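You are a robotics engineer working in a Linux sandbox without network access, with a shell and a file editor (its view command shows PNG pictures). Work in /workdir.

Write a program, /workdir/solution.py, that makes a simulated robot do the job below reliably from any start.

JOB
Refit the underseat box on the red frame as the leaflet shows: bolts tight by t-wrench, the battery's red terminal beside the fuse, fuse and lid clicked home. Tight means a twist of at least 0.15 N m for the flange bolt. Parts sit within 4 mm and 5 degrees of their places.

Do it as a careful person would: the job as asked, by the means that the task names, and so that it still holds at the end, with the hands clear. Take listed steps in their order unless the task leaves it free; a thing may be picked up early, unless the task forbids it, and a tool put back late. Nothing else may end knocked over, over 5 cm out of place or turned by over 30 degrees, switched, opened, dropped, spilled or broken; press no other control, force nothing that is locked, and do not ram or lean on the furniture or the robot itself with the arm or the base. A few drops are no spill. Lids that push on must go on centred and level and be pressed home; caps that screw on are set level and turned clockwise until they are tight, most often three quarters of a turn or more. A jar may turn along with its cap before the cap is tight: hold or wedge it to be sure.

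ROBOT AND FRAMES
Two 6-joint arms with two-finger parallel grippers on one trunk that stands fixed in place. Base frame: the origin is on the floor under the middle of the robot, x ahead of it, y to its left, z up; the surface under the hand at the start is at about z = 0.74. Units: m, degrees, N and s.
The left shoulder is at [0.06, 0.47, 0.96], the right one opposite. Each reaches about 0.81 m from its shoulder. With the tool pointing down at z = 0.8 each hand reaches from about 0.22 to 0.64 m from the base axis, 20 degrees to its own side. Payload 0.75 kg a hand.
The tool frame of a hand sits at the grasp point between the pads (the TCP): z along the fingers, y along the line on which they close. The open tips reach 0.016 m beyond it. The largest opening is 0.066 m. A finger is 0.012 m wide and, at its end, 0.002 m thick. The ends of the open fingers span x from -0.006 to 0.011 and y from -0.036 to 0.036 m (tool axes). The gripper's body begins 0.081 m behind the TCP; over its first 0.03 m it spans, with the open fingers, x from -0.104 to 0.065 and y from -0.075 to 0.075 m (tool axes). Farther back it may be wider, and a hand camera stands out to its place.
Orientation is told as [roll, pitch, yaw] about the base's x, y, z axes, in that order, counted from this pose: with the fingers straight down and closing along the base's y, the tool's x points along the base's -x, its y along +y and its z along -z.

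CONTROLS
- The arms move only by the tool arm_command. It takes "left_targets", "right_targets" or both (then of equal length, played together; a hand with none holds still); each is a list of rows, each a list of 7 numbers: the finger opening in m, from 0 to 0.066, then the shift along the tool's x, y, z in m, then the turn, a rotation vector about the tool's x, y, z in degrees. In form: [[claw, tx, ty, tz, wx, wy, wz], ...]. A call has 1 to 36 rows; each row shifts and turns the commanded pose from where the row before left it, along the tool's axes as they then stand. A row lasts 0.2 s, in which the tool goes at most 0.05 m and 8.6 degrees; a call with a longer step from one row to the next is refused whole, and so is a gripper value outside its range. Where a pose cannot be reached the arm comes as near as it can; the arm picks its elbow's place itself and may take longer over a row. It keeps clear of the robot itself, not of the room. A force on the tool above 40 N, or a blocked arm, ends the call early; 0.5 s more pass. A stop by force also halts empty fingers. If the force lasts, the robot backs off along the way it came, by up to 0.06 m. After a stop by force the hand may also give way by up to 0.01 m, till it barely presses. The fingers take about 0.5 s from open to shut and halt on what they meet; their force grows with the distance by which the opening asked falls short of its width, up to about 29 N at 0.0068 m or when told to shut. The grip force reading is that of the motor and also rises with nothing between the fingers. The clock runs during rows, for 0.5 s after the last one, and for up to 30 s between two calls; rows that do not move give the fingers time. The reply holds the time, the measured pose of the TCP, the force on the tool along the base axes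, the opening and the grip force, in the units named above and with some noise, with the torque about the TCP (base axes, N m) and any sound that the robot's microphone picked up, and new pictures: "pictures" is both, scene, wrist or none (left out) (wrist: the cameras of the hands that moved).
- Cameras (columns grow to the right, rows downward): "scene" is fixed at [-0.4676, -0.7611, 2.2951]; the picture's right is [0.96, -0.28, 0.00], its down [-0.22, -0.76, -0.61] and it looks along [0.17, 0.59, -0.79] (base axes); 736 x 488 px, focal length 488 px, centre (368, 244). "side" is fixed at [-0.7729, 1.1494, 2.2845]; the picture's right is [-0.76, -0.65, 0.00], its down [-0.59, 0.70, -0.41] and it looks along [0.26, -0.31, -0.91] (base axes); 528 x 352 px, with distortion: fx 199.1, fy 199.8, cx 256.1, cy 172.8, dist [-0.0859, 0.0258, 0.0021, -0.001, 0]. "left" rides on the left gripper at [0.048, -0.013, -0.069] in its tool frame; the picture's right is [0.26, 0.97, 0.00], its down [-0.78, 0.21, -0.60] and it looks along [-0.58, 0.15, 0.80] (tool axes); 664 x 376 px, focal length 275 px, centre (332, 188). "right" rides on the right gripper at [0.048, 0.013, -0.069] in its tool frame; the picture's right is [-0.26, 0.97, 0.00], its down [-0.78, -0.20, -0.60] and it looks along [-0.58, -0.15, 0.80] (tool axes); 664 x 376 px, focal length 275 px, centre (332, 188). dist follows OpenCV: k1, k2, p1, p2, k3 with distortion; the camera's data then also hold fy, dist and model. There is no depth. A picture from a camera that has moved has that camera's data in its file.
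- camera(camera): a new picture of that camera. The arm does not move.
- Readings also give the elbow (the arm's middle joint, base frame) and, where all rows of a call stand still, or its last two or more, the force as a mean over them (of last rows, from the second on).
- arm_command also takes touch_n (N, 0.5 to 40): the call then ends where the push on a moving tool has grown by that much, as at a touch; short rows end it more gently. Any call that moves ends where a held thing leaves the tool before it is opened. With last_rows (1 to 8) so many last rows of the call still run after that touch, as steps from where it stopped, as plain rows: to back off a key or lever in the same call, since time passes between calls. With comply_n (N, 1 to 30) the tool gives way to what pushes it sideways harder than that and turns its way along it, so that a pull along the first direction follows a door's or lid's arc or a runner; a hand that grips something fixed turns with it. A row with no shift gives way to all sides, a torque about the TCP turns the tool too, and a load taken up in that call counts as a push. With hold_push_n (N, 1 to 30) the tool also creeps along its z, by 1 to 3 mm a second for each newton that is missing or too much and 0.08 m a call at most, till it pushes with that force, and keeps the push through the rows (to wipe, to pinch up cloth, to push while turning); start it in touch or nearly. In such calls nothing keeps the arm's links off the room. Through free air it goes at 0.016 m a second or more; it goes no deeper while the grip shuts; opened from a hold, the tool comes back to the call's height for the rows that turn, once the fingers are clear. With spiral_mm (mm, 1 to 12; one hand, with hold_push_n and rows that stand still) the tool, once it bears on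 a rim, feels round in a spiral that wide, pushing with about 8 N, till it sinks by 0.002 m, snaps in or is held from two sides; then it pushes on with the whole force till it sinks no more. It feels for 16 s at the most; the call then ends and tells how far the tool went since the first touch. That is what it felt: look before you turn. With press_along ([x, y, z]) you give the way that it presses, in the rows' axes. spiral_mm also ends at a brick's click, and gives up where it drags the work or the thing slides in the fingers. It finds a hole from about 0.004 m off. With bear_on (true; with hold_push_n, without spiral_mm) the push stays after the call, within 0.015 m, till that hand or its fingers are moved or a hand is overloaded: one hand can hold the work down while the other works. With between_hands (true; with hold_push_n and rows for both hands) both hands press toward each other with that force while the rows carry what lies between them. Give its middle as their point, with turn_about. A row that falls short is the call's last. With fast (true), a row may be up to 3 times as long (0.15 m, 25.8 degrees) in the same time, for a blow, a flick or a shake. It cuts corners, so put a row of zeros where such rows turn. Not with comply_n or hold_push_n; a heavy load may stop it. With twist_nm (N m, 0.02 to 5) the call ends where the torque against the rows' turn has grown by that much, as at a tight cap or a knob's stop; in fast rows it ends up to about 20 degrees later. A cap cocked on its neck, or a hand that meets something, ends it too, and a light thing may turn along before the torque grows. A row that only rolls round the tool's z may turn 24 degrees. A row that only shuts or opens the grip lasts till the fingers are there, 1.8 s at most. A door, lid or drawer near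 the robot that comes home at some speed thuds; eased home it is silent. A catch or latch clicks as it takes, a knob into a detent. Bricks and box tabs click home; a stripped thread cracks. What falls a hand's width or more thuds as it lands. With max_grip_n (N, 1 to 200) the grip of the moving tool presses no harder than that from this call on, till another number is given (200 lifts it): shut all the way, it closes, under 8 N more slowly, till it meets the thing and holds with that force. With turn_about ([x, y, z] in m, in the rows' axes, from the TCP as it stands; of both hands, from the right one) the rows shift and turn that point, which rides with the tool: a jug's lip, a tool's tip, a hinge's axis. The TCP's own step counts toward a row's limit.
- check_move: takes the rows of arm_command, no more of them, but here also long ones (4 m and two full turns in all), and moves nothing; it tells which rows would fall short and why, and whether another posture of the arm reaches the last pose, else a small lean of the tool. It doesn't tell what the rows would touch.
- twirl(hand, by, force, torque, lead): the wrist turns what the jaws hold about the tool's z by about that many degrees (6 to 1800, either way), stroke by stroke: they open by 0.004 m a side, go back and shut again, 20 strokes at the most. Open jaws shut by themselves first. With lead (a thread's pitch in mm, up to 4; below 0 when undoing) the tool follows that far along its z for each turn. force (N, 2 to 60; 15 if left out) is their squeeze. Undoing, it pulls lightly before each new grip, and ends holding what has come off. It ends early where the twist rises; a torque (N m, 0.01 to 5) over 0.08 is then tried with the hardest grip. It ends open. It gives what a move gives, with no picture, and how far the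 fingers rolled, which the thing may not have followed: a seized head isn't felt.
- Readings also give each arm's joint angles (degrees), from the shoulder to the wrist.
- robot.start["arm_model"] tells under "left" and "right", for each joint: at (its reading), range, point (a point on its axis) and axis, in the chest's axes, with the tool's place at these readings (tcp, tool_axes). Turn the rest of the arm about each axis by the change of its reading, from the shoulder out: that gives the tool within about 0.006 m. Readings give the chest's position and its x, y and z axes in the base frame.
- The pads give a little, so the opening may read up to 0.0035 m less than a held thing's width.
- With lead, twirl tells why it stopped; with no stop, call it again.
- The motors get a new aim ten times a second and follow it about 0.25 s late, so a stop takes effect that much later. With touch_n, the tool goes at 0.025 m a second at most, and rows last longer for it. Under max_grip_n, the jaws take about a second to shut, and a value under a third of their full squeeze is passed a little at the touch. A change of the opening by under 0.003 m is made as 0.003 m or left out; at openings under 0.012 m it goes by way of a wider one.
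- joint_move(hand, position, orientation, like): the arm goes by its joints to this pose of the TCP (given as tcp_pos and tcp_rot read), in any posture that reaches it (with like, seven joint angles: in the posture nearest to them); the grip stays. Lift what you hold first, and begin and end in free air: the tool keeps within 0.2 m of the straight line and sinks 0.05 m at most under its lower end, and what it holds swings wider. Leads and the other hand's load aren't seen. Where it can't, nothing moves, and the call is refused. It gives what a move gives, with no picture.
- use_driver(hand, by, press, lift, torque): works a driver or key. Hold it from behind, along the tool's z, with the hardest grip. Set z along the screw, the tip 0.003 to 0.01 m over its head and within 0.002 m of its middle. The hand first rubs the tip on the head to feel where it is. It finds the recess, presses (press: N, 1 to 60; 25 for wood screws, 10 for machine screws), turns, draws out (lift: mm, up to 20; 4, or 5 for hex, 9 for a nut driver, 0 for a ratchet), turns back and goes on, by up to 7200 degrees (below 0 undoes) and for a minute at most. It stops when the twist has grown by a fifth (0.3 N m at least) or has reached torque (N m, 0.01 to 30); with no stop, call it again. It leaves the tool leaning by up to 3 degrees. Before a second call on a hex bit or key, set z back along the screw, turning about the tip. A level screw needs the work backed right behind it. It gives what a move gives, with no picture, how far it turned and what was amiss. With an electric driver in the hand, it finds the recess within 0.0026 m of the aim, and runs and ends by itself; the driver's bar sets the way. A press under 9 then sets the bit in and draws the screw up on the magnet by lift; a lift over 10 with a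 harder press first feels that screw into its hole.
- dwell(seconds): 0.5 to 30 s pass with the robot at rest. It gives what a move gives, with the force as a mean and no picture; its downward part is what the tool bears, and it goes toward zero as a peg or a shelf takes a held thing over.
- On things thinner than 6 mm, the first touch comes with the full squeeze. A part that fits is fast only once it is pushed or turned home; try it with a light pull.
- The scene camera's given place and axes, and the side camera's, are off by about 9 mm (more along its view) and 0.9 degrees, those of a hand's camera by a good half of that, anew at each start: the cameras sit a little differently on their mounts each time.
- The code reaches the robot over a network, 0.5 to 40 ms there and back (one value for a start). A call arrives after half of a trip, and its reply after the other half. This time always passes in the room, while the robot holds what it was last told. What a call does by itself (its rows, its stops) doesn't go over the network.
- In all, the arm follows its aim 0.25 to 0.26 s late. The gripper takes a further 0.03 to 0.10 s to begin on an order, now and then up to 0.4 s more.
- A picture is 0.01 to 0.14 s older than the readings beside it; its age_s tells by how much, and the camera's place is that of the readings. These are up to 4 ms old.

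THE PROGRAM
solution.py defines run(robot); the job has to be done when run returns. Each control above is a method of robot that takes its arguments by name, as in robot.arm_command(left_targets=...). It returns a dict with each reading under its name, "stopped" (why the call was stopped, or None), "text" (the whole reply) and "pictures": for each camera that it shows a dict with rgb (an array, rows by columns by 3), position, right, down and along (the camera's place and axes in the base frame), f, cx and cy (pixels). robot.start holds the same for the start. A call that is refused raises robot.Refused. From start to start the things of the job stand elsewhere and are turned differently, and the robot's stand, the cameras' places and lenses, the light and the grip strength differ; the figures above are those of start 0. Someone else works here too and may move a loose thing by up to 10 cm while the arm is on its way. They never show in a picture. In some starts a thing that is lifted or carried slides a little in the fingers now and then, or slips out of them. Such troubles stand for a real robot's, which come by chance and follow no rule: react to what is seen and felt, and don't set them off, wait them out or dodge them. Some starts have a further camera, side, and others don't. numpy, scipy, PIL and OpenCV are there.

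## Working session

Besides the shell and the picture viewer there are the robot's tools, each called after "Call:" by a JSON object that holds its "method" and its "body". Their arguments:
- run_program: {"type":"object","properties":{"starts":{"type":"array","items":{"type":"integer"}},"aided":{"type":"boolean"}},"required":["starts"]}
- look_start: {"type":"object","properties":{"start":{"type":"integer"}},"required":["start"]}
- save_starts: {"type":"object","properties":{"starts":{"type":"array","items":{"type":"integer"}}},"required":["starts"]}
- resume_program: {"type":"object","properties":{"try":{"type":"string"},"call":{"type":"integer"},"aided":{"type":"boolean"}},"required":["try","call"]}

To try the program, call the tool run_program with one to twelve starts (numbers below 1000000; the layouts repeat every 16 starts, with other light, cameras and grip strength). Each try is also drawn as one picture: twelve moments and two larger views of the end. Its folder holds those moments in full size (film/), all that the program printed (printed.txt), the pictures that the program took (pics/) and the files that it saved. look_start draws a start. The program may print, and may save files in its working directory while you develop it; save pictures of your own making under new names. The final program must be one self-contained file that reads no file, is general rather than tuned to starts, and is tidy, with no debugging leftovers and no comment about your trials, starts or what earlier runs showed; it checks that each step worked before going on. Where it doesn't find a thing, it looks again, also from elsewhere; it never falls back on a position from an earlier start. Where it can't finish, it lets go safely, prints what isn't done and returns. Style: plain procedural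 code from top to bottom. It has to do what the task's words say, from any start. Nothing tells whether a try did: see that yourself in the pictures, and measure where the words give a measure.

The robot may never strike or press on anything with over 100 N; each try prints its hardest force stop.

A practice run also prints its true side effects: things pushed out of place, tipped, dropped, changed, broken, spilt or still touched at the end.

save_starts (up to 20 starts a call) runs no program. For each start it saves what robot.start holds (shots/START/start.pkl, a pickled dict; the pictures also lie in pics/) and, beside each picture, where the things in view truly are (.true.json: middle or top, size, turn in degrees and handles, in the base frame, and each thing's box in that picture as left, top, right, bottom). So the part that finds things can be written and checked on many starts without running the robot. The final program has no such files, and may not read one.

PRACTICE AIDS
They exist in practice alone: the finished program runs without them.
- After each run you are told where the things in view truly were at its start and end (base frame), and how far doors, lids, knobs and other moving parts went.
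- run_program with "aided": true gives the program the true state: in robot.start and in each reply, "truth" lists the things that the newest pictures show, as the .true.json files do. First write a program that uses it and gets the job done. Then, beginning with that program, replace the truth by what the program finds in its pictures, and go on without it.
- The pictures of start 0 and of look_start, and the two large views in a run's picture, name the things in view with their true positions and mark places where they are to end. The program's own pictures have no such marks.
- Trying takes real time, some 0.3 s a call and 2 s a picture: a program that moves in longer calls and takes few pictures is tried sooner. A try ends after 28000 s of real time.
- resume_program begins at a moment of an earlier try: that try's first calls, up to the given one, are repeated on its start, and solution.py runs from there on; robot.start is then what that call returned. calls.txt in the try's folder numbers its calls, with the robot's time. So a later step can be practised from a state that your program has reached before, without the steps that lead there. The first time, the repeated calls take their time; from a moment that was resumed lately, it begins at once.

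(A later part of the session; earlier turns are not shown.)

```bash
cd /workdir; cat src/p2.py src/p3.py
```

```text
# ------------------------------------------------- driving the soft joints

def call(control, **arguments):
    reply = getattr(NOW['robot'], control)(**arguments)
    if 'left_tcp_pos' in reply:
        NOW['read'] = reply
    NOW['clicks'] += any(word in str(reply.get('heard')) for word in ('snap', 'click'))
    return reply


def torques(h, q, force, point):
    """The joint torques from a force on a point that is given in the tool frame."""
    axes, points, T = chain(h, q)
    return np.cross(axes, at(T, point) - points) @ force


def aim(h, q, way=0):
    """The aim that holds the joints at q against gravity, and against friction on their way."""
    axes, points, T = chain(h, q)
    shoulder, elbow, wrist = points[1:4]
    links = ((0.8, 0.3 * shoulder + 0.7 * elbow, 2), (0.35, 0.65 * elbow + 0.35 * wrist, 3),
             (0.45, 0.15 * elbow + 0.85 * wrist, 4), (0.85, wrist + 0.07 * T[:3, 2], 6))
    own = np.zeros(6)
    for mass, centre, n in links:
        own[:n] -= 9.81 * mass * np.cross(axes[:n], centre - points[:n])[:, 2]
    load = torques(h, q, -9.81 * ARM[h]['mass'] * Z, ARM[h]['centre'])
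    sag = own * [0, 0.125, 0.15, 0.5, 0.3, 0] + np.degrees(load / STIFFNESS)
    friction = [0.13, 0.19, 0.12, 0.22, 0.25, 0.11] + np.abs(own + load) * [0, 0.08, 0.083, 0.12, 0, 0]
    return q - sag + friction * way


def send(h, aims, gap=None, **options):
    """Play a list of joint aims as rows, and tell if they ran to their end."""
    arm, rows = ARM[h], []
    arm['gap'] = arm['gap'] if gap is None else gap
    for q in aims:
        A, B = fk(h, arm['aim']), fk(h, q)
        n = int(max(apart(A, B) / 0.04, angle(A, B) / 7.5)) + 1
        for step in np.linspace(arm['aim'], q, n + 1)[1:]:
            B = fk(h, step)
            D, A = inv(A) @ B, B
            rows.append([float(x) for x in (arm['gap'], *D[:3, 3], *rvec(D[:3, :3]))])
        arm['aim'] = q
    for i in range(0, len(rows), 36):
        reply = call('arm_command', **{h + '_targets': rows[i:i + 36]}, **options)
        if reply['stopped'] or 'out of reach' in reply['text']:
            resync(h)
            if reply['stopped'] and not options:
                raise Failed('the %s arm was %s' % (h, reply['stopped']))
            return False
    return True


def resync(h):
    """Order the pose in which the arm is, so that the running sum of the rows is known again."""
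    arm = ARM[h]
    arm['q'] = joints(h)
    arm['aim'] = aim(h, arm['q'])
    T = fk(h, arm['aim'])
    turn = Rotation.from_matrix(T[:3, :3] @ DOWN).as_euler('xyz', degrees=True)
    like = np.insert(arm['q'] * JOINT_SIGN[h], 2, 0)
    try:
        call('joint_move', hand=h, position=T[:3, 3].tolist(), orientation=turn.tolist(), like=like.tolist())
    except NOW['robot'].Refused:
        arm['aim'] = arm['q']


def follow(h, qs, gap=None, **options):
    """Lead the joints through qs, taking up their friction on the way and easing off at the end."""
    last, way, aims = joints(h), np.zeros(6), []
    for q in qs:
        moves = np.abs(q - last) > 0.03
        way, last = np.where(moves, np.sign(q - last), way), np.where(moves, q, last)
        aims.append(aim(h, q, 0.85 * way))
    ARM[h]['q'] = qs[-1]
    return send(h, aims + [aims[-1], aim(h, qs[-1])], gap, **options)


def learn(h, gain=0.2):
    """The sum of the rows drifts: after a move in free air, correct it by where the arm came to rest."""
    ARM[h]['aim'] = ARM[h]['aim'] + gain * np.clip(joints(h) - ARM[h]['q'], -2, 2)


def line(h, T, gap=None, step=0.02):
    qs = straight(h, ARM[h]['q'], T, step)
    if qs is None or not follow(h, qs, gap):
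        raise Failed('a straight move is out of reach of the %s arm' % h)


def grip(h, gap):
    send(h, [ARM[h]['aim']] * 2, gap)
    return opening(h)


def settle(h, T, point=PAD, tolerance=0.0005, lever=0.012, tries=8):
    """Bring the tool to T by small pushes on a few joints at a time. What counts is the place of
    `point`, its height less than the rest, and the turn as it shows on an arm of length `lever`."""
    weight, boost = np.array([1, 1, 0.5]), np.full(6, 0.7)
    scatter = np.array([0.2, 0.35, 0.3, 0.2, 0.2, 0.1]) * MM
    for attempt in range(tries + 1):
        q = joints(h)
        now = tool_at(h, q)
        error = np.r_[(at(T, point) - at(now, point)) * weight, lever * np.radians(rvec((T @ inv(now))[:3, :3]))]
        if np.linalg.norm(error) < tolerance or attempt == tries:
            break
        J = np.radians(np.r_[[torques(h, q, row, point) for row in np.diag(weight)], lever * chain(h, q)[0].T])
        plans = []
        for some in (list(c) for n in range(1, 6) for c in combinations(range(6), n)):
            dq = np.zeros(6)
            dq[some] = np.linalg.solve(J[:, some].T @ J[:, some] + 1e-7 * np.eye(len(some)), J[:, some].T @ error)
            plans.append((np.sum((error - J @ dq) ** 2) + 1e-7 * dq @ dq + np.sum(scatter[some] ** 2), dq))
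        dq = min(plans, key=lambda plan: plan[0])[1]
        ARM[h]['q'] = q + dq
        send(h, [aim(h, q + dq, np.sign(dq) * boost)] * 2 + [aim(h, q + dq)])
        done = np.divide(joints(h) - q, dq, out=np.ones(6), where=dq != 0)
        boost += 0.12 * (done < 0.5) - 0.1 * (done > 1.5)
        learn(h, 0.3)
    ARM[h]['q'] = q
    return np.linalg.norm(error) < tolerance


def hold(h, name=None, points=(), mass=0, centre=PAD):
    """Note what a hand holds: its outline, mass and centre, in the tool frame."""
    ARM[h].update(thing=name, held=np.reshape(points, (-1, 3)), mass=mass, centre=centre)


def begin(robot):
    NOW.update(robot=robot, read=robot.start, table=0.74, pictures=0, clicks=0, missed=[])
    cv2.setNumThreads(1)
    for h in HANDS:
        ARM[h] = dict(gap=0.066, base=np.eye(4), bias=np.zeros(3), offsets=np.zeros(6), mount=MOUNT[h])
        hold(h)
        resync(h)


# ------------------------------------------------------------ keeping clear

def block(T, xs, ys, zs):
    """The six faces of a block that spans these ranges (mm) in the frame T."""
    normals = np.r_[T[:3, :3].T, -T[:3, :3].T]
    reach = np.array([xs[1], ys[1], zs[1], -xs[0], -ys[0], -zs[0]]) * MM
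    return np.c_[normals, reach + normals @ T[:3, 3]]


def lattice(xs, ys, zs, spacing=20):
    """Points that fill a block with these ranges (mm)."""
    rows = [np.linspace(a, b, int(np.ceil((b - a) / spacing)) + 1) for a, b in (xs, ys, zs)]
    return np.array(list(product(*rows))) * MM


def finger_outline(depths):
    """Points round one finger at these depths behind its tip (mm); y counts from its pad."""
    points = []
    for d in depths:
        back = np.interp(d, [0, 16, 66, 76, 97], [-2, -7, -29, -29, -22])
        front = np.interp(d, [0, 16, 46, 64, 97], [7.5, 11, 18, 28, 22])
        thick = np.interp(d, [0, 16, 56, 97], [2, 8.5, 25, 26])
        points += product((back, (back + front) / 2, front), (0, thick), [16 - d])
    return np.array(points) * MM


FINGER = finger_outline([0, 4, 8, 13, 19, 26, 35, 45, 56, 66, 80, 95])
GRIPPER = np.r_[lattice((-32, 25), (-75, 75), (-100, -81)), lattice((-104, -80), (-25, 25), (-130, -98)),
                lattice((-70, -50), (-25, 25), (-135, -108)), lattice((43, 65), (-25, 25), (-88, -68))]


def links(h, q):
    """Balls that cover the arm from the shoulder to the back of the gripper."""
    _, points, T = chain(h, actual(h, q))
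    stations = points[1], points[2], points[3], at(T, -0.115 * Z)
    return at(ARM[h]['base'], np.concatenate([np.linspace(a, b, n + 1)[1:]
                                              for a, b, n in zip(stations, stations[1:], (6, 10, 3))]))


def hand_points(gap):
    finger = FINGER + Y * gap / 2
    return np.r_[finger, finger * [1, -1, 1], GRIPPER]


def distances(points, skip=()):
    """How far each point is from the nearest thing."""
    result = np.full(len(points), 1.0) if 'table' in skip else points[:, 2] - NOW['table']
    faces = [b for name, blocks in WORLD.items() if name not in skip for b in blocks]
    if faces:
        faces = np.transpose(faces, (1, 0, 2))
        heights = faces[..., :3] @ points.T - faces[..., 3:]
        result = np.minimum(result, heights.max(0).min(0))
    return result


def clearance(h, q, gap=None, skip=(), tips=0.0):
    """The room that arm, hand and load have at q; the fingertips may come closer by `tips`."""
    T, balls = tool_at(h, q), links(h, q)
    local = np.r_[hand_points(ARM[h]['gap'] if gap is None else gap),
                  ARM[h]['held'][:0 if 'load' in skip else None]]
    points = np.r_[at(T, local), balls]
    allowance = np.r_[tips * np.clip((local[:, 2] + 0.05) / 0.04, 0, 1), np.full(len(balls), -0.037)]
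    own = np.r_[points[:len(local)], balls[15:16] * [1, 1, 0]] - SHOULDER[h]
    own[:, 2] = np.maximum(own[:, 2], 0)
    room = min(np.min(distances(points, skip) + allowance), np.linalg.norm(own, axis=1).min() - 0.11)
    if 'other arm' not in skip:
        g = OTHER[h]
        others = np.r_[links(g, ARM[g]['q'])[6:], at(goal(g), np.r_[hand_points(ARM[g]['gap']), ARM[g]['held']][::5])]
        if np.linalg.norm(others - T[:3, 3], axis=1).min() < 0.4:
            gaps = np.linalg.norm(points[::3, None] - others, axis=2) + np.minimum(allowance[::3, None], 0)
            room = min(room, gaps[:, :13].min() - 0.045, gaps[:, 13:].min() - 0.02)
    return room


def least_room(h, qs, gap=None, skip=(), tips=0.0):
    return -1 if qs is None else min(clearance(h, q, gap, skip, tips) for q in qs)


def parked(h):
    return np.array([-5 * SIDE[h], -35, 115, 0, 85, 0.0])


def posture(h, T, margin=3):
    """The usual posture for a pose of the tool, or None."""
    return solve(h, T, parked(h) * [1, 1, 1, 1, -T[2, 2], 1], margin)


def way_out(h, q, gap, margin):
    """Small steps, upward by preference, that lead from q to where the arm has room."""
    qs = [q]
    while len(qs) < 12 and clearance(h, qs[-1], gap) < margin:
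        T = tool_at(h, qs[-1])
        ways = unit([Z, -T[:3, 2], Z - T[:3, 2] + 1e-6, Z + X, Z - X, Z + Y, Z - Y])
        steps = [(solve(h, shift(0.01 * way) @ T, qs[-1], 1), 0.003 * way[2]) for way in ways]
        steps = [(clearance(h, step, gap) + bonus, step) for step, bonus in steps if step is not None]
        if not steps:
            break
        qs.append(max(steps, key=lambda step: step[0])[1])
    return qs


def route(h, q1, gap=None, margin=0.015):
    """A way for the joints to q1 that keeps clear of everything, or None."""
    gap = max(ARM[h]['gap'], gap or 0)
    first, last = way_out(h, ARM[h]['q'], gap, margin), way_out(h, q1, gap, margin)
    q0, q1 = first[-1], last[-1]
    nodes = [q0, q1, parked(h)]
    for q in (q0, q1):
        T = tool_at(h, q)
        for rise, back in product((0, 0.04, 0.1, 0.18), (0, 0.05, 0.12)):
            nodes.append(solve(h, up(rise) @ T @ up(-back), q) if rise or back else None)
        nodes += [np.r_[q[0], parked(h)[1:3], q[3:]], np.r_[q[0], parked(h)[1:5], q[5]]]
    nodes += list((q0 + q1) / 2 + RANDOM.normal(0, 1, (30, 6)) * [15, 15, 15, 25, 25, 25] - [0, 15, 0, 0, 0, 0])
    nodes = np.array([q for q in nodes if q is not None and np.all((q > LOWEST) & (q < HIGHEST))])
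    cost = np.linalg.norm((nodes[:, None] - nodes) * [1, 1, 1, 0.4, 0.4, 0.2], axis=2) + 10
    rooms, checked = {}, {}

    def room(q):
        tipped = ARM[h]['mass'] > 0.1 and slant((tool_at(h, q) @ ARM[h]['inside'])[:3, 2]) > lean
        return -1 if tipped else clearance(h, q, gap)

    lean = 25 + (slant((goal(h) @ ARM[h]['inside'])[:3, 2]) if ARM[h]['thing'] else 0)
    while True:
        length, before = dijkstra(sparse.csr_matrix(cost), indices=1, return_predecessors=True)
        if np.isinf(length[0]):
            return None
        i, way = 0, first[1:]
        while i != 1:
            j = before[i]
            for k in {i, j} - set(rooms):
                rooms[k] = room(nodes[k])
            if j > 1 and rooms[j] < margin:
                cost[j], cost[:, j] = 0, 0
                break
            if (i, j) not in checked:
                need = min(margin, rooms[i] - MM, rooms[j] - MM)
                checked[i, j] = all(room(q) > need for q in arc(h, nodes[i], nodes[j], 0.02, 7))
            if not checked[i, j]:
                cost[i, j] = cost[j, i] = 0
                break
            way += arc(h, nodes[i], nodes[j]) + [nodes[j]] * int(j != 1)
            i = j
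        else:
            return way + last[::-1]


def travel(h, q, gap=None):
    if q is None:
        raise Failed('a place is out of reach of the %s arm' % h)
    for margin in (0.015, 0.015, 0.01, 0.006):
        way = route(h, q, gap, margin)
        if way is not None and follow(h, way, gap):
            return learn(h)
    raise Failed('there is no free way for the %s arm' % h)


def park(h):
    if np.abs(ARM[h]['q'] - parked(h)).max() > 2:
        travel(h, parked(h))
```

```bash
cd /workdir; cat src/p5.py src/p6.py
```

```text
# -------------------------------------------------- the things, in millimetres

def mirrored(half):
    """The outline of a thing whose half at positive y is given from its low x to its high x."""
    return np.array([(x, -y) for x, y in half] + list(half)[::-1], float)


def both(part):
    return [part(1), part(-1)]


HOLES = np.array([(-181.7, -50), (-181.7, 50), (181.7, -85), (181.7, 85)])
PLATES = ((-199, -165), (-79, 79)), ((165, 199), (-114, 114))
PLATE_TOP, BOX_RISE, COLLAR_TOP = 118.8, 14, 110
FRAME = shape(8, *[prism(rectangle(*plate), 112, PLATE_TOP) for plate in PLATES],
              *both(lambda s: rod((-175, 78 * s, 100), (-10, 110 * s, 100), 9)),
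              *both(lambda s: rod((-10, 110 * s, 100), (128, 123 * s, 100), 9)),
              *both(lambda s: rod((186, 119 * s, 10), (186, 119 * s, 100), 9)),
              *both(lambda s: rod((-188, 78 * s, 10), (-188, 78 * s, 100), 9)),
              *[marking(ring(3, 12, *hole), PLATE_TOP) for hole in HOLES])

RIM = mirrored([(-163.5, 52), (-159.4, 69.5), (-136, 78.4), (0.6, 101.6), (143, 115.6), (158, 109), (164.5, 93)])
SOCKET = np.array([-70.8, -51.9, 73.6])
BOX = shape(5, marking(RIM, 109.4), marking(rectangle((-58, -53.5), (-86, 86)), 99.5),
            marking(rectangle((-161.5, -152.6), (-45, 45)), 99.5),
            marking([(-166, 65), (-196.5, 65), (-196.5, -65), (-166, -65)], 109.4, False),
            marking([(166, 100), (196.5, 100), (196.5, -100), (166, -100)], 109.4, False),
            marking(rectangle((-11.2, 11.2), (-14.3, 14.3)) + SOCKET[:2], SOCKET[2]),
            marking(rectangle((-8.6, 8.6), (-11.6, 11.6)) + SOCKET[:2], SOCKET[2]),
            *[marking(ring(r, 16, *hole), COLLAR_TOP) for hole in HOLES for r in (3.7, 8.9)])
THREAD = shape(1, marking(ring(2.9, 16), 0))
COLLAR = shape(1.5, marking(ring(3.7, 16), 0), marking(ring(8.9, 24), 0))
BOX_HULL = shape(20, *[marking(RIM * (1 - (109.4 - z) * np.array([4, 7]) / 1e4), z) for z in (0, 20, 42, 64, 86, 109.4)],
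                 marking(rectangle((-196.5, -166), (-65, 65)), 104), marking(rectangle((166, 196.5), (-100, 100)), 104))
BATTERY = shape(4, prism(rectangle((-19, 19), (-56, 56)), 0, 85),
                marking(rectangle((-17, 7), (-55, -32.5)), 86.7), marking(rectangle((-17, 7), (32.5, 55)), 86.7))
LID_EDGE = mirrored([(-53.2, 52), (-48.5, 65), (-33.3, 71.8), (53, 86.2)])
LID = shape(4, marking(LID_EDGE, 3), marking(rectangle((-42.7, 4), (-35.5, 35.5)), 3.3),
            marking([(-30.5, -35.5), (-30.5, 35.5)], 3.3, False), prism(rectangle((16, 26), (-25.5, 25.5)), 3, 15))
FUSE = shape(1.5, prism(rectangle((-7, 7), (-10, 10)), 0, 22), prism(rectangle((-7.8, 7.8), (-10.6, 10.6)), 22, 34))
BOLT = shape(1.5, prism(ring(5.77, 6), 1.3, 9), prism(ring(7, 24), 0, 1.3, True), prism(ring(2.5, 16), -10, 0, True))
BOLT_CLOSE = shape(1, prism(ring(5.7, 6), 1.3, 8.4), marking(ring(5, 6), 9), prism(ring(6.9, 24), 0, 1.3, True),
                   prism(ring(2.5, 16), -10, 0, True))
WRENCH = shape(4, prism(ring(8.2, 24), 0, 29, True), prism(ring(4.5, 24), 29, 155, True),
               rod((-90, 0, 159.5), (90, 0, 159.5), 4.5))
RACK = shape(4, prism(rectangle((-30, 30), (-105, 105)), 0, 7.7), prism(rectangle((-13, 13), (-88.5, 50.5)), 7.7, 21.5),
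             *[marking(ring(2.4, 8, 0, y), 21.5) for y in (-73, -37, -1, 35)])
STAND_FLOOR, STAND_TOP, LEAFLET_SLOPE = 8, 57, 54
STAND = shape(3, prism(rectangle((-18, 18), (-18, 18)), 8, STAND_TOP), marking(ring(9.8, 24), STAND_TOP))
TRUNK = block(np.eye(4), (-250, 187), (-650, 650), (0, 855))
UNSEEN = [TRUNK, block(np.eye(4), (150, 900), (-900, 900), (0, 935)), block(np.eye(4), (720, 900), (-900, 900), (0, 1100)),
          block(np.eye(4), (-600, 600), (-1200, -620), (0, 2000))]    # where the hands stay out until they have looked


def frame_blocks(T):
    tubes = [block(T @ pose(rz(turn * s), [0, 0.111 * s, 0]), xs, (-10, 10), (90, 110))
             for s in (1, -1) for turn, xs in ((11, (-200, 0)), (4.5, (0, 195)))]
    legs = [block(T @ shift(np.array([x, y * s, 0]) * MM), (-9, 9), (-9, 9), (0, 110))
            for s in (1, -1) for x, y in ((186, 119), (-188, 78))]
    plates = [block(T, *plate, (90, PLATE_TOP)) for plate in PLATES]
    return tubes + legs + plates + [block(T, (-205, 205), (-135, 135), (0, 10))]


def box_blocks(T):
    walls = []
    for a, b in zip(RIM, np.roll(RIM, -1, 0)):
        wall = T @ pose(rz(bearing(b - a)) @ rot(X, 4.5), np.r_[a, 109.4] * MM)
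        walls.append(block(wall, (0, np.linalg.norm(b - a)), (0, 4), (-109.7, 0)))
    return walls + [block(T, (-197, -163), (-65, 65), (104, 110)), block(T, (164, 197), (-100, 100), (104, 110)),
                    block(T, (-58, -53.5), (-88, 88), (0, 99.5)), block(T, (-162, -152.6), (-45, 45), (90, 99.5)),
                    block(T, (-82, -58), (-66.2, -37.6), (0, SOCKET[2])), block(T, (-155, 155), (-70, 70), (0, 4.4))]


def battery_blocks(T):
    return [block(T, (-19.5, 19.5), (-56.5, 56.5), (0, 85))] + both(
        lambda s: block(T @ shift(Y * 0.044 * s), (-11, 1), (-6, 6), (0, 94)))


def lid_blocks(T):
    return [block(T, (-53, 53), (-86, 86), (0, 3)), block(T, (16, 26), (-26, 26), (0, 19))]


def fuse_blocks(T):
    return [block(T, (-7.8, 7.8), (-10.6, 10.6), (0, 34))]


def bolt_blocks(T):
    return [block(T, (-7, 7), (-7, 7), (0, 9)), block(T, (-2.5, 2.5), (-2.5, 2.5), (-10, 0))]


def wrench_blocks(T):
    return [block(T, (-5, 5), (-5, 5), (0, 164)), block(T, (-8.2, 8.2), (-8.2, 8.2), (0, 29)),
            block(T, (-91, 91), (-5, 5), (154.5, 164.5))]


def stand_blocks(T):
    return [block(T, (-28, 28), (-32, 32), (0, 8)), block(T, (-18, 18), (-18, 18), (0, STAND_TOP))]


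def rack_blocks(T):
    screws = [block(T @ shift(np.array([x, y, 0]) * MM), (-3, 3), (-3, 3), (0, 10.7))
              for x, y in product((-22.5, 22.5), (-96, 96))]
    return screws + [block(T, (-30, 30), (-105, 105), (0, 7.7)), block(T, (-13, 13), (-88.5, 50.5), (0, 21.5))]


# ------------------------------------------------ ways to hold and to move them

def tool_on(R, point, pad=PAD):
    """The pose of a tool that is turned by R and has its pads at a point."""
    return pose(R, point - R @ pad)


def facing(direction, closing):
    """The turn of a tool that points along a direction and closes along another."""
    z = unit(direction)
    y = unit(closing - z * (z @ closing))
    return np.c_[np.cross(y, z), y, z]


def grips(point, closing, leans, width, gap, dislike=0.0, direction=-Z, seats=True):
    """Grips on a point of a thing (mm), leaning about the line on which the fingers close. The fingers
    read `width` on it and open by `gap` to take it; `seats` tells if it can be fitted in such a grip."""
    return [dict(tool=tool_on(facing(rot(closing, -lean) @ direction, s * closing), np.array(point) * MM),
                 width=width * MM, gap=gap * MM, dislike=dislike + 0.4 * (min(abs(lean), 60) / 45) ** 2, seats=seats)
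            for lean in leans for s in (1, -1)]


def wall_grips(xs, depth):
    """Grips on the long walls of the box, `depth` under their rim."""
    found = []
    for x, side in product(xs, (1, -1)):
        y, beyond = np.interp([x, x + 1], *RIM[:len(RIM) // 2].T) * -1
        R = rz(bearing([1, beyond - y]) * side) @ rot(X, -4.5 * side)
        point = np.array([x, side * (y - 2), 109.4]) - depth * R[:, 2]
        found += grips(point, R[:, 1] * side, range(-30, 31, 10), 3.5, 30, abs(x - np.mean(xs)) / 40, -R[:, 2])
    return found


LEANS = list(product([0], (0, -8, 8, -15, 15)))
SKEWS = list(product((0, -15, 15, -30, 30), (0, -12, 12)))
KIND = dict(
    frame=dict(model=FRAME, blocks=frame_blocks, centre=(0, 0, 110)),
    rack=dict(model=RACK, blocks=rack_blocks, centre=(0, 0, 10)),
    stand=dict(model=STAND, blocks=stand_blocks, centre=(0, 0, STAND_TOP)),
    wrench=dict(model=WRENCH, blocks=wrench_blocks, mass=0.19, centre=(0, 0, 120), rests=[np.eye(3)]),
    box=dict(model=BOX, hull=BOX_HULL, blocks=box_blocks, mass=0.5, centre=(0, 0, 50), rests=[np.eye(3)], rise=0.04,
             doubt=[1, 1, 1, 4, 1, 1], skews=[(0, 0)], grips=wall_grips((-12, 14, 40), 24)),
    battery=dict(model=BATTERY, blocks=battery_blocks, mass=0.45, centre=(0, 0, 42), rests=[np.eye(3)], rise=0.04,
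                 doubt=[2, 1, 2, 2, 3, 2], skews=LEANS,
                 grips=grips((0, 0, 70), X, (-42, -35, -25, -12, 0, 12, 25, 35, 42), 38.5, 60)),
    lid=dict(model=LID, blocks=lid_blocks, mass=0.05, centre=(5, 0, 3), rests=[np.eye(3)], rise=0.04,
             doubt=[2, 1, 2, 2, 3, 2], skews=LEANS,
             grips=grips((21, 0, 11), X, (-42, -35, -25, -12, 0, 12, 25, 35, 42), 9, 26)),
    fuse=dict(model=FUSE, blocks=fuse_blocks, mass=0.01, centre=(0, 0, 17), rests=[ry(87), np.eye(3)], rise=0.035,
              lies=[ry(87), ry(101), ry(73), ry(88) @ rz(90), ry(0), ry(180)], doubt=[1, 0.5, 1, 1, 4, 3], skews=SKEWS,
              grips=grips((0, 0, 28), Y, (-30, -20, -10, 0, 10, 20, 30), 20.5, 34)
              + grips((0, 0, 27), Y, (-43, 43), 20.5, 34, seats=False)
              + grips((0, 0, 24), Y, (-115, -90, -65, 65, 90, 115), 20.5, 34, seats=False)
              + grips((0, 0, 24), X, (-115, -90, -65, -43, 43, 65, 90, 115), 15, 28, 0.3, seats=False)
              + grips((0, 0, 17), Z, (-25, 0, 25), 33.5, 48, 1.5, X, False)
              + grips((0, 0, 17), Z, (-25, 0, 25), 33.5, 48, 1.5, -X, False)),
    bolt=dict(model=BOLT, blocks=bolt_blocks, mass=0.01, centre=(0, 0, 3), rests=[ry(106)], rise=0.035,
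              lies=[ry(106) @ rz(30), ry(100), ry(65) @ rz(15), ry(180)],
              doubt=[0.8, 0.5, 0.8, 2, 4, 3], skews=SKEWS,
              grips=grips((0, 0, 3.5), Y, (22, 35, 48, 55, 60, 63), 12.6, 24)[1::2]
              + grips((0, 0, 3.5), Y, (35, 50, 63, 80, 93, 106, 120, 137, 150), 12.6, 24, seats=False)
              + grips((0, 0, 3.5), Y, (65, 80, 93, 106, 120, 137, 150), 12.6, 19, 1, seats=False)
              + grips((0, 0, -7), Y, (80, 106, 128, 148), 4.3, 12, 1.5, seats=False)
              + grips((0, 0, -0.5), Z, (-20, 0, 20), 18.5, 28, 2, X, False)))


def kind(name):
    return KIND[name.split()[0]]


def outline(name):
    points = kind(name).get('hull', kind(name)['model'])['points']
    return points[::len(points) // (500 if name == 'box' else 150) + 1]


def resting(model, R, place):
    """The pose of a shape that is turned by R and lies on the surface at `place`."""
    points = model['points'] @ R.T
    return pose(R, place - [*(points[:, :2].min(0) + points[:, :2].max(0)) / 2, min(points[:, 2].min(), 0)])


def effort(h, name, poses, grip, gap):
    """How awkward it is to lead a thing through some poses in a grip; infinite where it can't be done."""
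    tools = [P @ grip['tool'] for P in poses]
    q = posture(h, tools[0]) if abs(tools[0][2, 1]) < 0.3 and tools[0][2, 2] < -0.4 else None
    rest = None if q is None else trace(h, q, tools[1:])
    if rest is None:
        return np.inf
    qs, skip = np.array([q] + rest), (name, 'other arm', 'load')
    room = least_room(h, qs, gap, skip, 0.002)
    if room < 0.0005:
        return np.inf
    around = least_room(h, qs, gap, skip + ('table',), 0.012)
    wants = (40 - qs[:, 2].min()) / 15, (25 - np.abs(qs[:, 4]).min()) / 8, (0.006 - room) / 0.002, (0.014 - around) / 0.007
    return grip['dislike'] + np.sum(np.maximum(wants, 0) ** 2)


def lifts(P, height):
    return [up(z) @ P for z in np.linspace(0.003, height, int(height / 0.04) + 2)]


def rest_places(name, near):
    """Poses in which a thing can be put down on the way: on the table and clear of the rest."""
    spots = NOW['spots'][distances(NOW['spots'], (name, 'table')) > 0.025]
    reach = np.array([np.linalg.norm(spots - SHOULDER[h], axis=1) for h in HANDS])
    room = np.minimum(distances(spots + 0.05 * Z, (name, 'table')), 0.09)
    wishes = [reach.max(0), np.linalg.norm(spots - near, axis=1), *np.abs(reach - 0.55)]
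    places = []
    for R, yaw in product(kind(name)['rests'], range(0, 360, 20)):
        P = resting(kind(name)['model'], rz(yaw) @ R, np.zeros(3))
        points = at(P, outline(name))
        chosen = []
        for wish in wishes:
            order = np.argsort(wish - 3 * room + 0.2 * wishes[0])[:150]
            spot = next((s for s in spots[order] if distances(points + s, (name, 'table')).min() > 0.008), None)
            if spot is not None and all(np.linalg.norm(spot - other) > 0.05 for other in chosen):
                chosen.append(spot)
        places += [shift(spot) @ P for spot in chosen]
    return places


def efforts(h, name, grip, endings, places):
    """The effort of fitting a thing by each of the endings in a grip, and of having it at each place."""
    return np.array([effort(h, name, way, grip, grip['width'] + 0.005) if grip['seats'] else np.inf for way in endings]
                    + [effort(h, name, lifts(P, kind(name)['rise']), grip, grip['gap']) for P in places])


def plan(name, P, endings, chance=0.0):
    """How to take a thing at P so that it gets to its place with the least effort, directly or by way of
    places where it is taken anew. Gives the hand, the grip, the tool's pose, those places and what is
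    left to do from each. With no endings the thing only has to be put aside."""
    keys = [(h, grip) for h in HANDS for grip in kind(name)['grips']]
    places, n = rest_places(name, P[:3, 3]), len(endings)
    table = np.array([efforts(h, name, grip, endings, places) for h, grip in keys])
    left = np.r_[np.zeros(n), np.full(len(places), np.inf if n else 0)]
    for _ in range(3 if n else 0):
        left[n:] = (table[:, n:] + (table + left).min(1, keepdims=True)).min(0) + 3
    if name.startswith('bolt'):
        P = pose(rz(bearing(P[:3, 2])) @ ry(slant(P[:3, 2])), P[:3, 3])
    spins = range(0, 360, 20) if name.startswith('bolt') and P[2, 2] < -0.9 else [0]
    options = []
    for (k, (h, grip)), spin, (yaw, lean) in product(enumerate(keys), spins, kind(name)['skews']):
        skew = abs(yaw) / 8 + abs(lean) / 5
        bound = (table[k] + left)[n if skew else 0:].min(initial=np.inf) + skew + RANDOM.uniform(0, chance)
        S = P @ pose(rz(spin))
        T = S @ grip['tool']
        S = about(at(T, PAD), rz(yaw) @ rot(np.cross(Z, T[:3, 1]), lean)) @ S
        options.append((bound, h, dict(grip, seats=grip['seats'] and not skew), S))
    best = (np.inf,)
    for bound, h, grip, S in sorted(options, key=lambda option: option[0]):
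        if bound + grip['dislike'] < best[0]:
            total = bound + effort(h, name, lifts(S, kind(name)['rise']), grip, grip['gap'])
            best = min(best, (total, h, grip, S @ grip['tool']), key=lambda b: b[0])
    if np.isinf(best[0]):
        raise Failed('no hand can bring the %s to its place' % name)
    return (*best[1:], places, left)
```

```bash
cd /workdir; cat src/p8.py src/p9.py
```

```text
# ------------------------------------------------------ taking and putting

def lowest(h, T, gap, name, most=0.003):
    """The tool's pose T, raised just enough for the fingers to stay off what is around."""
    poses = [up(z) @ T for z in np.arange(0, most + 1e-6, 0.0005)]
    return max(poses, key=lambda U: min(distances(at(U, hand_points(gap)), (name,)).min(), 0.0005))


def go_above(h, T, height, gap=None):
    """Travel to a place above T, in the posture that also reaches T."""
    travel(h, solve(h, up(height) @ T, posture(h, T, 1.5), 1.5), gap)


def pinch(h, T, gap):
    """Lower the tool to T with the fingers open by `gap`, shut them and give their opening."""
    line(h, up(0.008) @ T, gap, step=0.008)
    learn(h)
    settle(h, up(0.008) @ T, tolerance=0.0007, tries=4)
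    line(h, T, step=0.003)
    settle(h, T, tolerance=0.001, tries=2)
    return grip(h, 0)


def carry(h, name, I):
    """Note that a hand holds a thing, whose pose in the tool frame is I."""
    K = kind(name)
    hold(h, name, at(I, outline(name)), K['mass'], at(I, np.array(K['centre']) * MM))
    ARM[h]['inside'] = I
    WORLD.pop(name, None)


def held(h):
    """The pose of the thing in a hand."""
    return here(h) @ ARM[h]['inside']


def see_held(view, name, I):
    """The pose near I, in the tool frame, of a thing between the fingers, and its score."""
    fingers = [ConvexHull(part).equations * [1, 1, 1, -1] for part in finger_parts(view['gap'])]
    views = [dict(view, camera=ARM[view['hand']]['mount'], free=np.pad(np.ones((HEIGHT - 6, WIDTH - 6)), 3))]
    if name not in BOLTS:
        return refine(views, kind(name)['model'], I, kind(name)['doubt'], solids=fingers, pivot=PAD)
    J, score = max((refine(views, BOLT_CLOSE, I @ pose(rz(spin)), kind(name)['doubt'], solids=fingers, pivot=PAD)
                    for spin in range(0, 60, 8)), key=lambda fit: fit[1])
    return J @ pose(rz(bearing((inv(J) @ I)[:3, 0]))), score


def check_hold(h):
    """Make sure that a hand still holds its thing, and see how it sits between the fingers."""
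    name, how = ARM[h]['thing'], ARM[h]['grip']
    if abs(opening(h) - how['width']) > 0.0015 + 0.2 * how['width'] or opening(h) < 0.001:
        raise Failed('the %s is not well in the hand' % name)
    if how['seats']:
        I, score = see_held(snap(h), name, ARM[h]['inside'])
        print('   hold', name, desc(inv(ARM[h]['inside']) @ I), round(score, 2), opening(h), 'tilt %.0f' % slant((here(h) @ I)[:3, 2]), NOW['is'](name, here(h) @ I))  # DBG
        if score > 0.15:
            carry(h, name, I)


def take(h, name, how, T):
    """Pick a thing up from where it is known to be, with the tool at T."""
    K, P = kind(name), PLACE[name]
    q = solve(h, up(K['rise']) @ T, posture(h, T), 1.5)
    travel(h, q, next((gap for gap in (0.066, 0.045) if clearance(h, q, gap) > 0.006), how['gap']))
    seen, score = refine([snap(h)], K['model'], P, [1.2, 1.2, 0.3, 0.3, 0.3, K['doubt'][5]], pull=0.005)
    print('   pre', name, h, desc(T), ((seen - P)[:3, 3] * 1000).round(1), round(score, 2), NOW['is'](name, seen))  # DBG
    if score < 0.1:
        raise Failed('the %s is not where it was' % name)
    T = seen @ inv(P) @ T
    put(name, seen)
    if pinch(h, lowest(h, T, how['gap'], name), how['gap']) < 0.001:
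        NOW['missed'].append(middle(name))
        raise Failed('the fingers missed the %s' % name)
    ARM[h].update(grip=how, taken=goal(h))
    carry(h, name, shift((inv(here(h)) @ T)[:3, 3] * [1, 0, 1]) @ inv(how['tool']))
    line(h, up(K['rise']) @ T, step=0.008)
    check_hold(h)


def let_go(h, gap, rise):
    """Open the fingers and raise the hand."""
    hold(h)
    follow(h, [joints(h)], gap)
    line(h, up(rise) @ goal(h), step=0.008)


def put_down(h, P):
    """Set the held thing down at P."""
    name, gap = ARM[h]['thing'], ARM[h]['grip']['gap']
    T, rise = lowest(h, P @ inv(ARM[h]['inside']), gap, name), kind(name)['rise']
    print('   put down', name, desc(P))  # DBG
    go_above(h, T, rise)
    line(h, T, step=0.005)
    put(name, P)
    let_go(h, gap, rise)


def ways_on(h, endings, places, left):
    """The effort of each way to go on with the thing in a hand, as it is seen to sit there or else as it was
    meant to: the endings, the places, and last of all putting it back."""
    name, how = ARM[h]['thing'], ARM[h]['grip']
    for tool in (inv(ARM[h]['inside']), how['tool']):
        costs = efforts(h, name, dict(how, tool=tool), endings, places) + left
        if np.isfinite(costs.min(initial=np.inf)):
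            break
    return np.r_[costs, 1e3]


def where_taken(h):
    """The pose of the held thing with the hand back where it took it."""
    P = ARM[h]['taken'] @ ARM[h]['inside']
    heights = [at(T, outline(ARM[h]['thing']))[:, 2].min() for T in (P, PLACE[ARM[h]['thing']])]
    return up(max(0, heights[1] - heights[0])) @ P


def fetch(name, endings):
    """Bring a thing above its place, in a grip in which it can be fitted there; gives the hand and the
    ending that it can take. With no endings, the thing is put aside."""
    for leg in range(6):
        locate(name)
        h, how, T, places, left = plan(name, PLACE[name], endings, NOW['chance'])
        park(OTHER[h])
        take(h, name, how, T)
        k = ways_on(h, endings, places, left).argmin()
        if k < len(endings):
            go_above(h, endings[k][0] @ inv(ARM[h]['inside']), (endings[k][-1] - endings[k][0])[2, 3])
            check_hold(h)
            return h, endings[k]
        put_down(h, (places + [where_taken(h)])[k - len(endings)])
        if not endings:
            return None
    raise Failed('the %s could not be brought into a good grip' % name)


def enter(h, P, mouth, entry, play, lever, check):
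    """Lower the held thing toward P and by `entry` into an opening whose mouth is `mouth` above P.
    Where it lands on the rim, try again beside that place. Gives the tool's pose that takes it on to P."""
    ahead = unit((P @ inv(ARM[h]['inside']))[:3, :3] @ (Z - X) * [1, 1, 0] + 1e-9)
    beside = np.cross(Z, ahead)
    for a, b in [(0, 0), (-0.6, 0), *-ring(1.1, 6)[[1, 5, 3, 0, 2, 4]], *-ring(2, 7)]:
        I = ARM[h]['inside']
        T = shift((a * ahead + b * beside) * play) @ P @ inv(I)
        line(h, up(mouth + 0.0045) @ T, step=0.008)
        learn(h)
        settle(h, up(mouth + 0.0035) @ T, I[:3, 3], 0.3 * play + 0.0001, lever, 6)
        line(h, up(mouth - entry) @ T, step=0.003)
        print('   enter', a, b, desc(inv(P) @ held(h)), NOW['spy'](h))  # DBG
        if held(h)[2, 3] < P[2, 3] + mouth - 0.35 * entry:
            return shift((here(h) - T)[:3, 3] * [1, 1, 0]) @ T
        line(h, up(mouth + 0.008) @ T, step=0.004)
        check(h)
    raise Failed('the %s does not go in' % ARM[h]['thing'])


# ------------------------------------------------------ the box and its parts

def hole(name, n, height):
    return at(PLACE[name], np.r_[HOLES[n], height] * MM)


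def see_ring(views, model, point):
    """The middle of a hole or collar that is expected at a point."""
    T, score = refine(views, model, shift(point), [2, 2, 0.7, 0, 0, 0], (3, 2, 2, 1, 1, 0, 0, 0))
    print('   ring', ((T[:3, 3] - point) * 1000).round(1), round(score, 2))  # DBG
    if score < 0.15:
        raise Failed('a hole for a bolt is not seen')
    return T[:3, 3]


def see_box(x):
    """Look at the part of the box around x (mm), and note where the box is as seen from there."""
    views = look(at(PLACE['box'], np.array([x, 0, 105]) * MM), 0.2, 3, ('box', 'frame', 'battery'), (0, 40))
    B, score = refine(views, BOX, PLACE['box'], [2, 2, 1, 0.3, 0.2, 0.5])
    print('   box', desc(B), round(score, 2), NOW['is']('box', B))  # DBG
    if score < SURE:
        raise Failed('the box is not seen on the frame')
    put('box', B)


def fit_box():
    """Clear the frame, note where two of its holes are, and lower the box into it."""
    seat = level(PLACE['frame']) @ up(BOX_RISE * MM)
    for name in ['fuse'] + BOLTS:
        if name in WORLD and cv2.pointPolygonTest(np.float32(RIM), at(inv(seat), middle(name))[:2] / MM, True) > -45:
            fetch(name, [])
    for n in {0, 2} - set(THREADS):
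        views = look(hole('frame', n, PLATE_TOP), 0.15, 3, ('frame',), (0, 35))
        THREADS[n] = see_ring(views, THREAD, hole('frame', n, PLATE_TOP)), views
    first, second = THREADS[0][0], THREADS[2][0]
    R = rz(bearing(second - first) - bearing(HOLES[2] - HOLES[0]))
    seat = pose(R, (first + second) / 2 - R @ np.r_[(HOLES[0] + HOLES[2]) / 2, PLATE_TOP - BOX_RISE] * MM)
    h, _ = fetch('box', [lifts(up(0.02) @ seat, 0.125)])
    T = seat @ inv(ARM[h]['inside'])
    line(h, up(0.03) @ T, step=0.008)
    settle(h, up(0.03) @ T, ARM[h]['centre'], 0.0015, 0.15, 4)
    line(h, up(0.006) @ T, step=0.004)
    put('box', seat)
    let_go(h, 0.012, 0.06)
    see_box(0)
    if apart(PLACE['box'], seat) > 0.006 or angle(PLACE['box'], seat) > 2:
        raise Failed('the box does not sit on the frame')
    FITTED.add('box')


def collar_error(n):
    """How far the n-th collar has to move to be over its hole, as seen from where the hole was seen."""
    thread, views = THREADS[n]
    park(OTHER[views[0]['hand']])
    above = thread + (COLLAR_TOP + BOX_RISE - PLATE_TOP) * MM * Z
    return (above - see_ring([look_again(view) for view in views], COLLAR, above)) * [1, 1, 0]


def drag_box(end, by):
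    """Take the wall of the box near one of its ends, and shift it a little."""
    options = [(effort(h, 'box', lifts(PLACE['box'], 0.03), how, 0.014), h, how)
               for h in HANDS for how in wall_grips((105 * end, 120 * end), 4)]
    cost, h, how = min(options, key=lambda option: option[0])
    if np.isinf(cost):
        raise Failed('no hand reaches the end of the box')
    park(OTHER[h])
    T = PLACE['box'] @ how['tool']
    go_above(h, T, 0.03, 0.014)
    pinch(h, T, 0.014)
    slide = ((here(h) - T)[:3, 3] @ T[:3, 1]) * T[:3, 1]
    settle(h, shift((by - slide) * [1, 1, 0]) @ here(h), tolerance=0.0004, tries=5)
    let_go(h, 0.014, 0.03)


def line_up_box():
    """Bring the collars of the box over the frame's holes."""
    for attempt in range(8):
        errors = {np.sign(HOLES[n][0]): collar_error(n) for n in THREADS}
        print('   line up', {k: (e * 1000).round(1) for k, e in errors.items()})  # DBG
        end = max(errors, key=lambda end: np.linalg.norm(errors[end]))
        if np.linalg.norm(errors[end]) < 0.0011 + 0.00015 * attempt:
            return
        see_box(140 * end)
        drag_box(end, 0.85 * errors[end])
    raise Failed('the box could not be lined up with the holes')


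def start_bolt(n):
    """Set a bolt into the n-th hole and give it a first turn with the fingers."""
    name = BOLTS[n]
    collar = hole('box', n, COLLAR_TOP)
    seat = shift(see_ring(look(collar, 0.15, 3, ('box', 'frame'), (0, 40)), COLLAR, collar) + 0.0048 * Z)
    stages = (0, 0), (0, 20), (0, 40), (0.03, 40), (0.03, 20), (0.03, 0)
    endings = [[up(z) @ seat @ pose(rz(yaw - turn)) for z, turn in stages] for yaw in range(0, 360, 15)]
    h, way = fetch(name, endings)
    T = enter(h, way[0], 0.0052, 0.0065, 0.0012, 0.012, check_hold)
    foot = at(T, ARM[h]['inside'][:3, 3])
    qs = trace(h, ARM[h]['q'], [up(-0.003) @ about(foot, rz(-turn)) @ T for turn in range(5, 41, 5)])
    if qs is None or not follow(h, qs):
        raise Failed('the %s cannot be turned' % name)
    print('   turned', desc(inv(seat) @ held(h)), NOW['spy'](h))  # DBG
    put(name, seat)
    let_go(h, 0.022, 0.03)
    views = look(middle(name), 0.13, 2, (name, 'box'), (25, 60))
    P, score = max((refine(views, BOLT, seat @ pose(rz(yaw)), [1, 1, 1, 3, 3, 8], solids=WORLD['box'])
                    for yaw in (0, 20, 40)), key=lambda fit: fit[1])
    print('   started', desc(inv(seat) @ P), round(score, 2), NOW['is'](name, P))  # DBG
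    if score < 0.12 or slant(P[:3, 2]) > 8 or P[2, 3] > seat[2, 3] + 0.003:
        raise Failed('the %s does not stand in its hole' % name)
    put(name, pose(rz(bearing(P[:3, 0])), P[:3, 3]))
    FITTED.add(name)


def press_home(h, T):
    """Lower the held thing to T and push it straight down, harder each time, until it is heard to click."""
    clicks = NOW['clicks']
    line(h, T, step=0.003)
    q = ARM[h]['q']
    down = torques(h, q, -Z, PAD)
    for force in range(4, 29, 4):
        send(h, [aim(h, q, np.clip(down / 0.05, -1, 1)) + np.degrees(force * down / STIFFNESS)] * 3)
        print('   press', force, desc(held(h)), NOW['read'][h + '_wrist_force'], NOW['read'][h + '_ft_torque'])  # DBG
        if NOW['clicks'] > clicks:
            return
    raise Failed('the %s does not click home' % ARM[h]['thing'])


def fit_battery():
    """The battery's red terminal is at its low y, as is the fuse in the box."""
    see_box(-110)
    seat = PLACE['box'] @ shift(np.array([-111.9, 0, 4.4]) * MM)
    h, _ = fetch('battery', [lifts(up(0.015) @ seat, 0.1)])
    T = enter(h, seat, 0.0296, 0.006, 0.002, 0.04, check_hold)
    low = next((z for z in (0.002, 0.005, 0.008, 0.012)
                if least_room(h, straight(h, ARM[h]['q'], up(z) @ T), 0.044, ('load',), 0.002) > 0.001), 0.015)
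    line(h, up(low) @ T, step=0.004)
    print('   lowered', low, desc(inv(seat) @ held(h)), NOW['spy'](h))  # DBG
    put('battery', seat)
    let_go(h, 0.046, 0.05)
    views = look(middle('battery') + 0.045 * Z, 0.2, 2, ('box', 'battery'))
    P, score = refine(views, BATTERY, seat, [2, 2, 3, 2, 2, 2], solids=WORLD['box'])
    print('   fitted', desc(inv(seat) @ P), round(score, 2), NOW['is']('battery', P))  # DBG
    if score < 0.15 or apart(P @ up(0.07), seat @ up(0.07)) > 0.004 or angle(P, seat) > 4:
        raise Failed('the battery does not sit in its well')
    FITTED.add('battery')


def fit_fuse():
    see_box(SOCKET[0])
    h, way = fetch('fuse', [lifts(PLACE['box'] @ pose(rz(yaw), (SOCKET - 14 * Z) * MM), 0.06) for yaw in (0, 180)])
    seat = up(-0.003) @ way[0]
    press_home(h, enter(h, seat, 0.011, 0.008, 0.0008, 0.015, check_hold))
    put('fuse', seat)
    FITTED.add('fuse')
    let_go(h, 0.03, 0.06)


def fit_lid():
    see_box(-107)
    seat = PLACE['box'] @ shift(np.array([-107, 0, 99.5]) * MM)
    h, _ = fetch('lid', [lifts(seat, 0.04)])
    I = ARM[h]['inside']
    line(h, up(0.014) @ seat @ inv(I), step=0.008)
    learn(h)
    settle(h, up(0.013) @ seat @ inv(I), I[:3, 3], 0.0005, 0.06)
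    press_home(h, seat @ inv(I))
    put('lid', seat)
    FITTED.add('lid')
    let_go(h, 0.026, 0.04)
```

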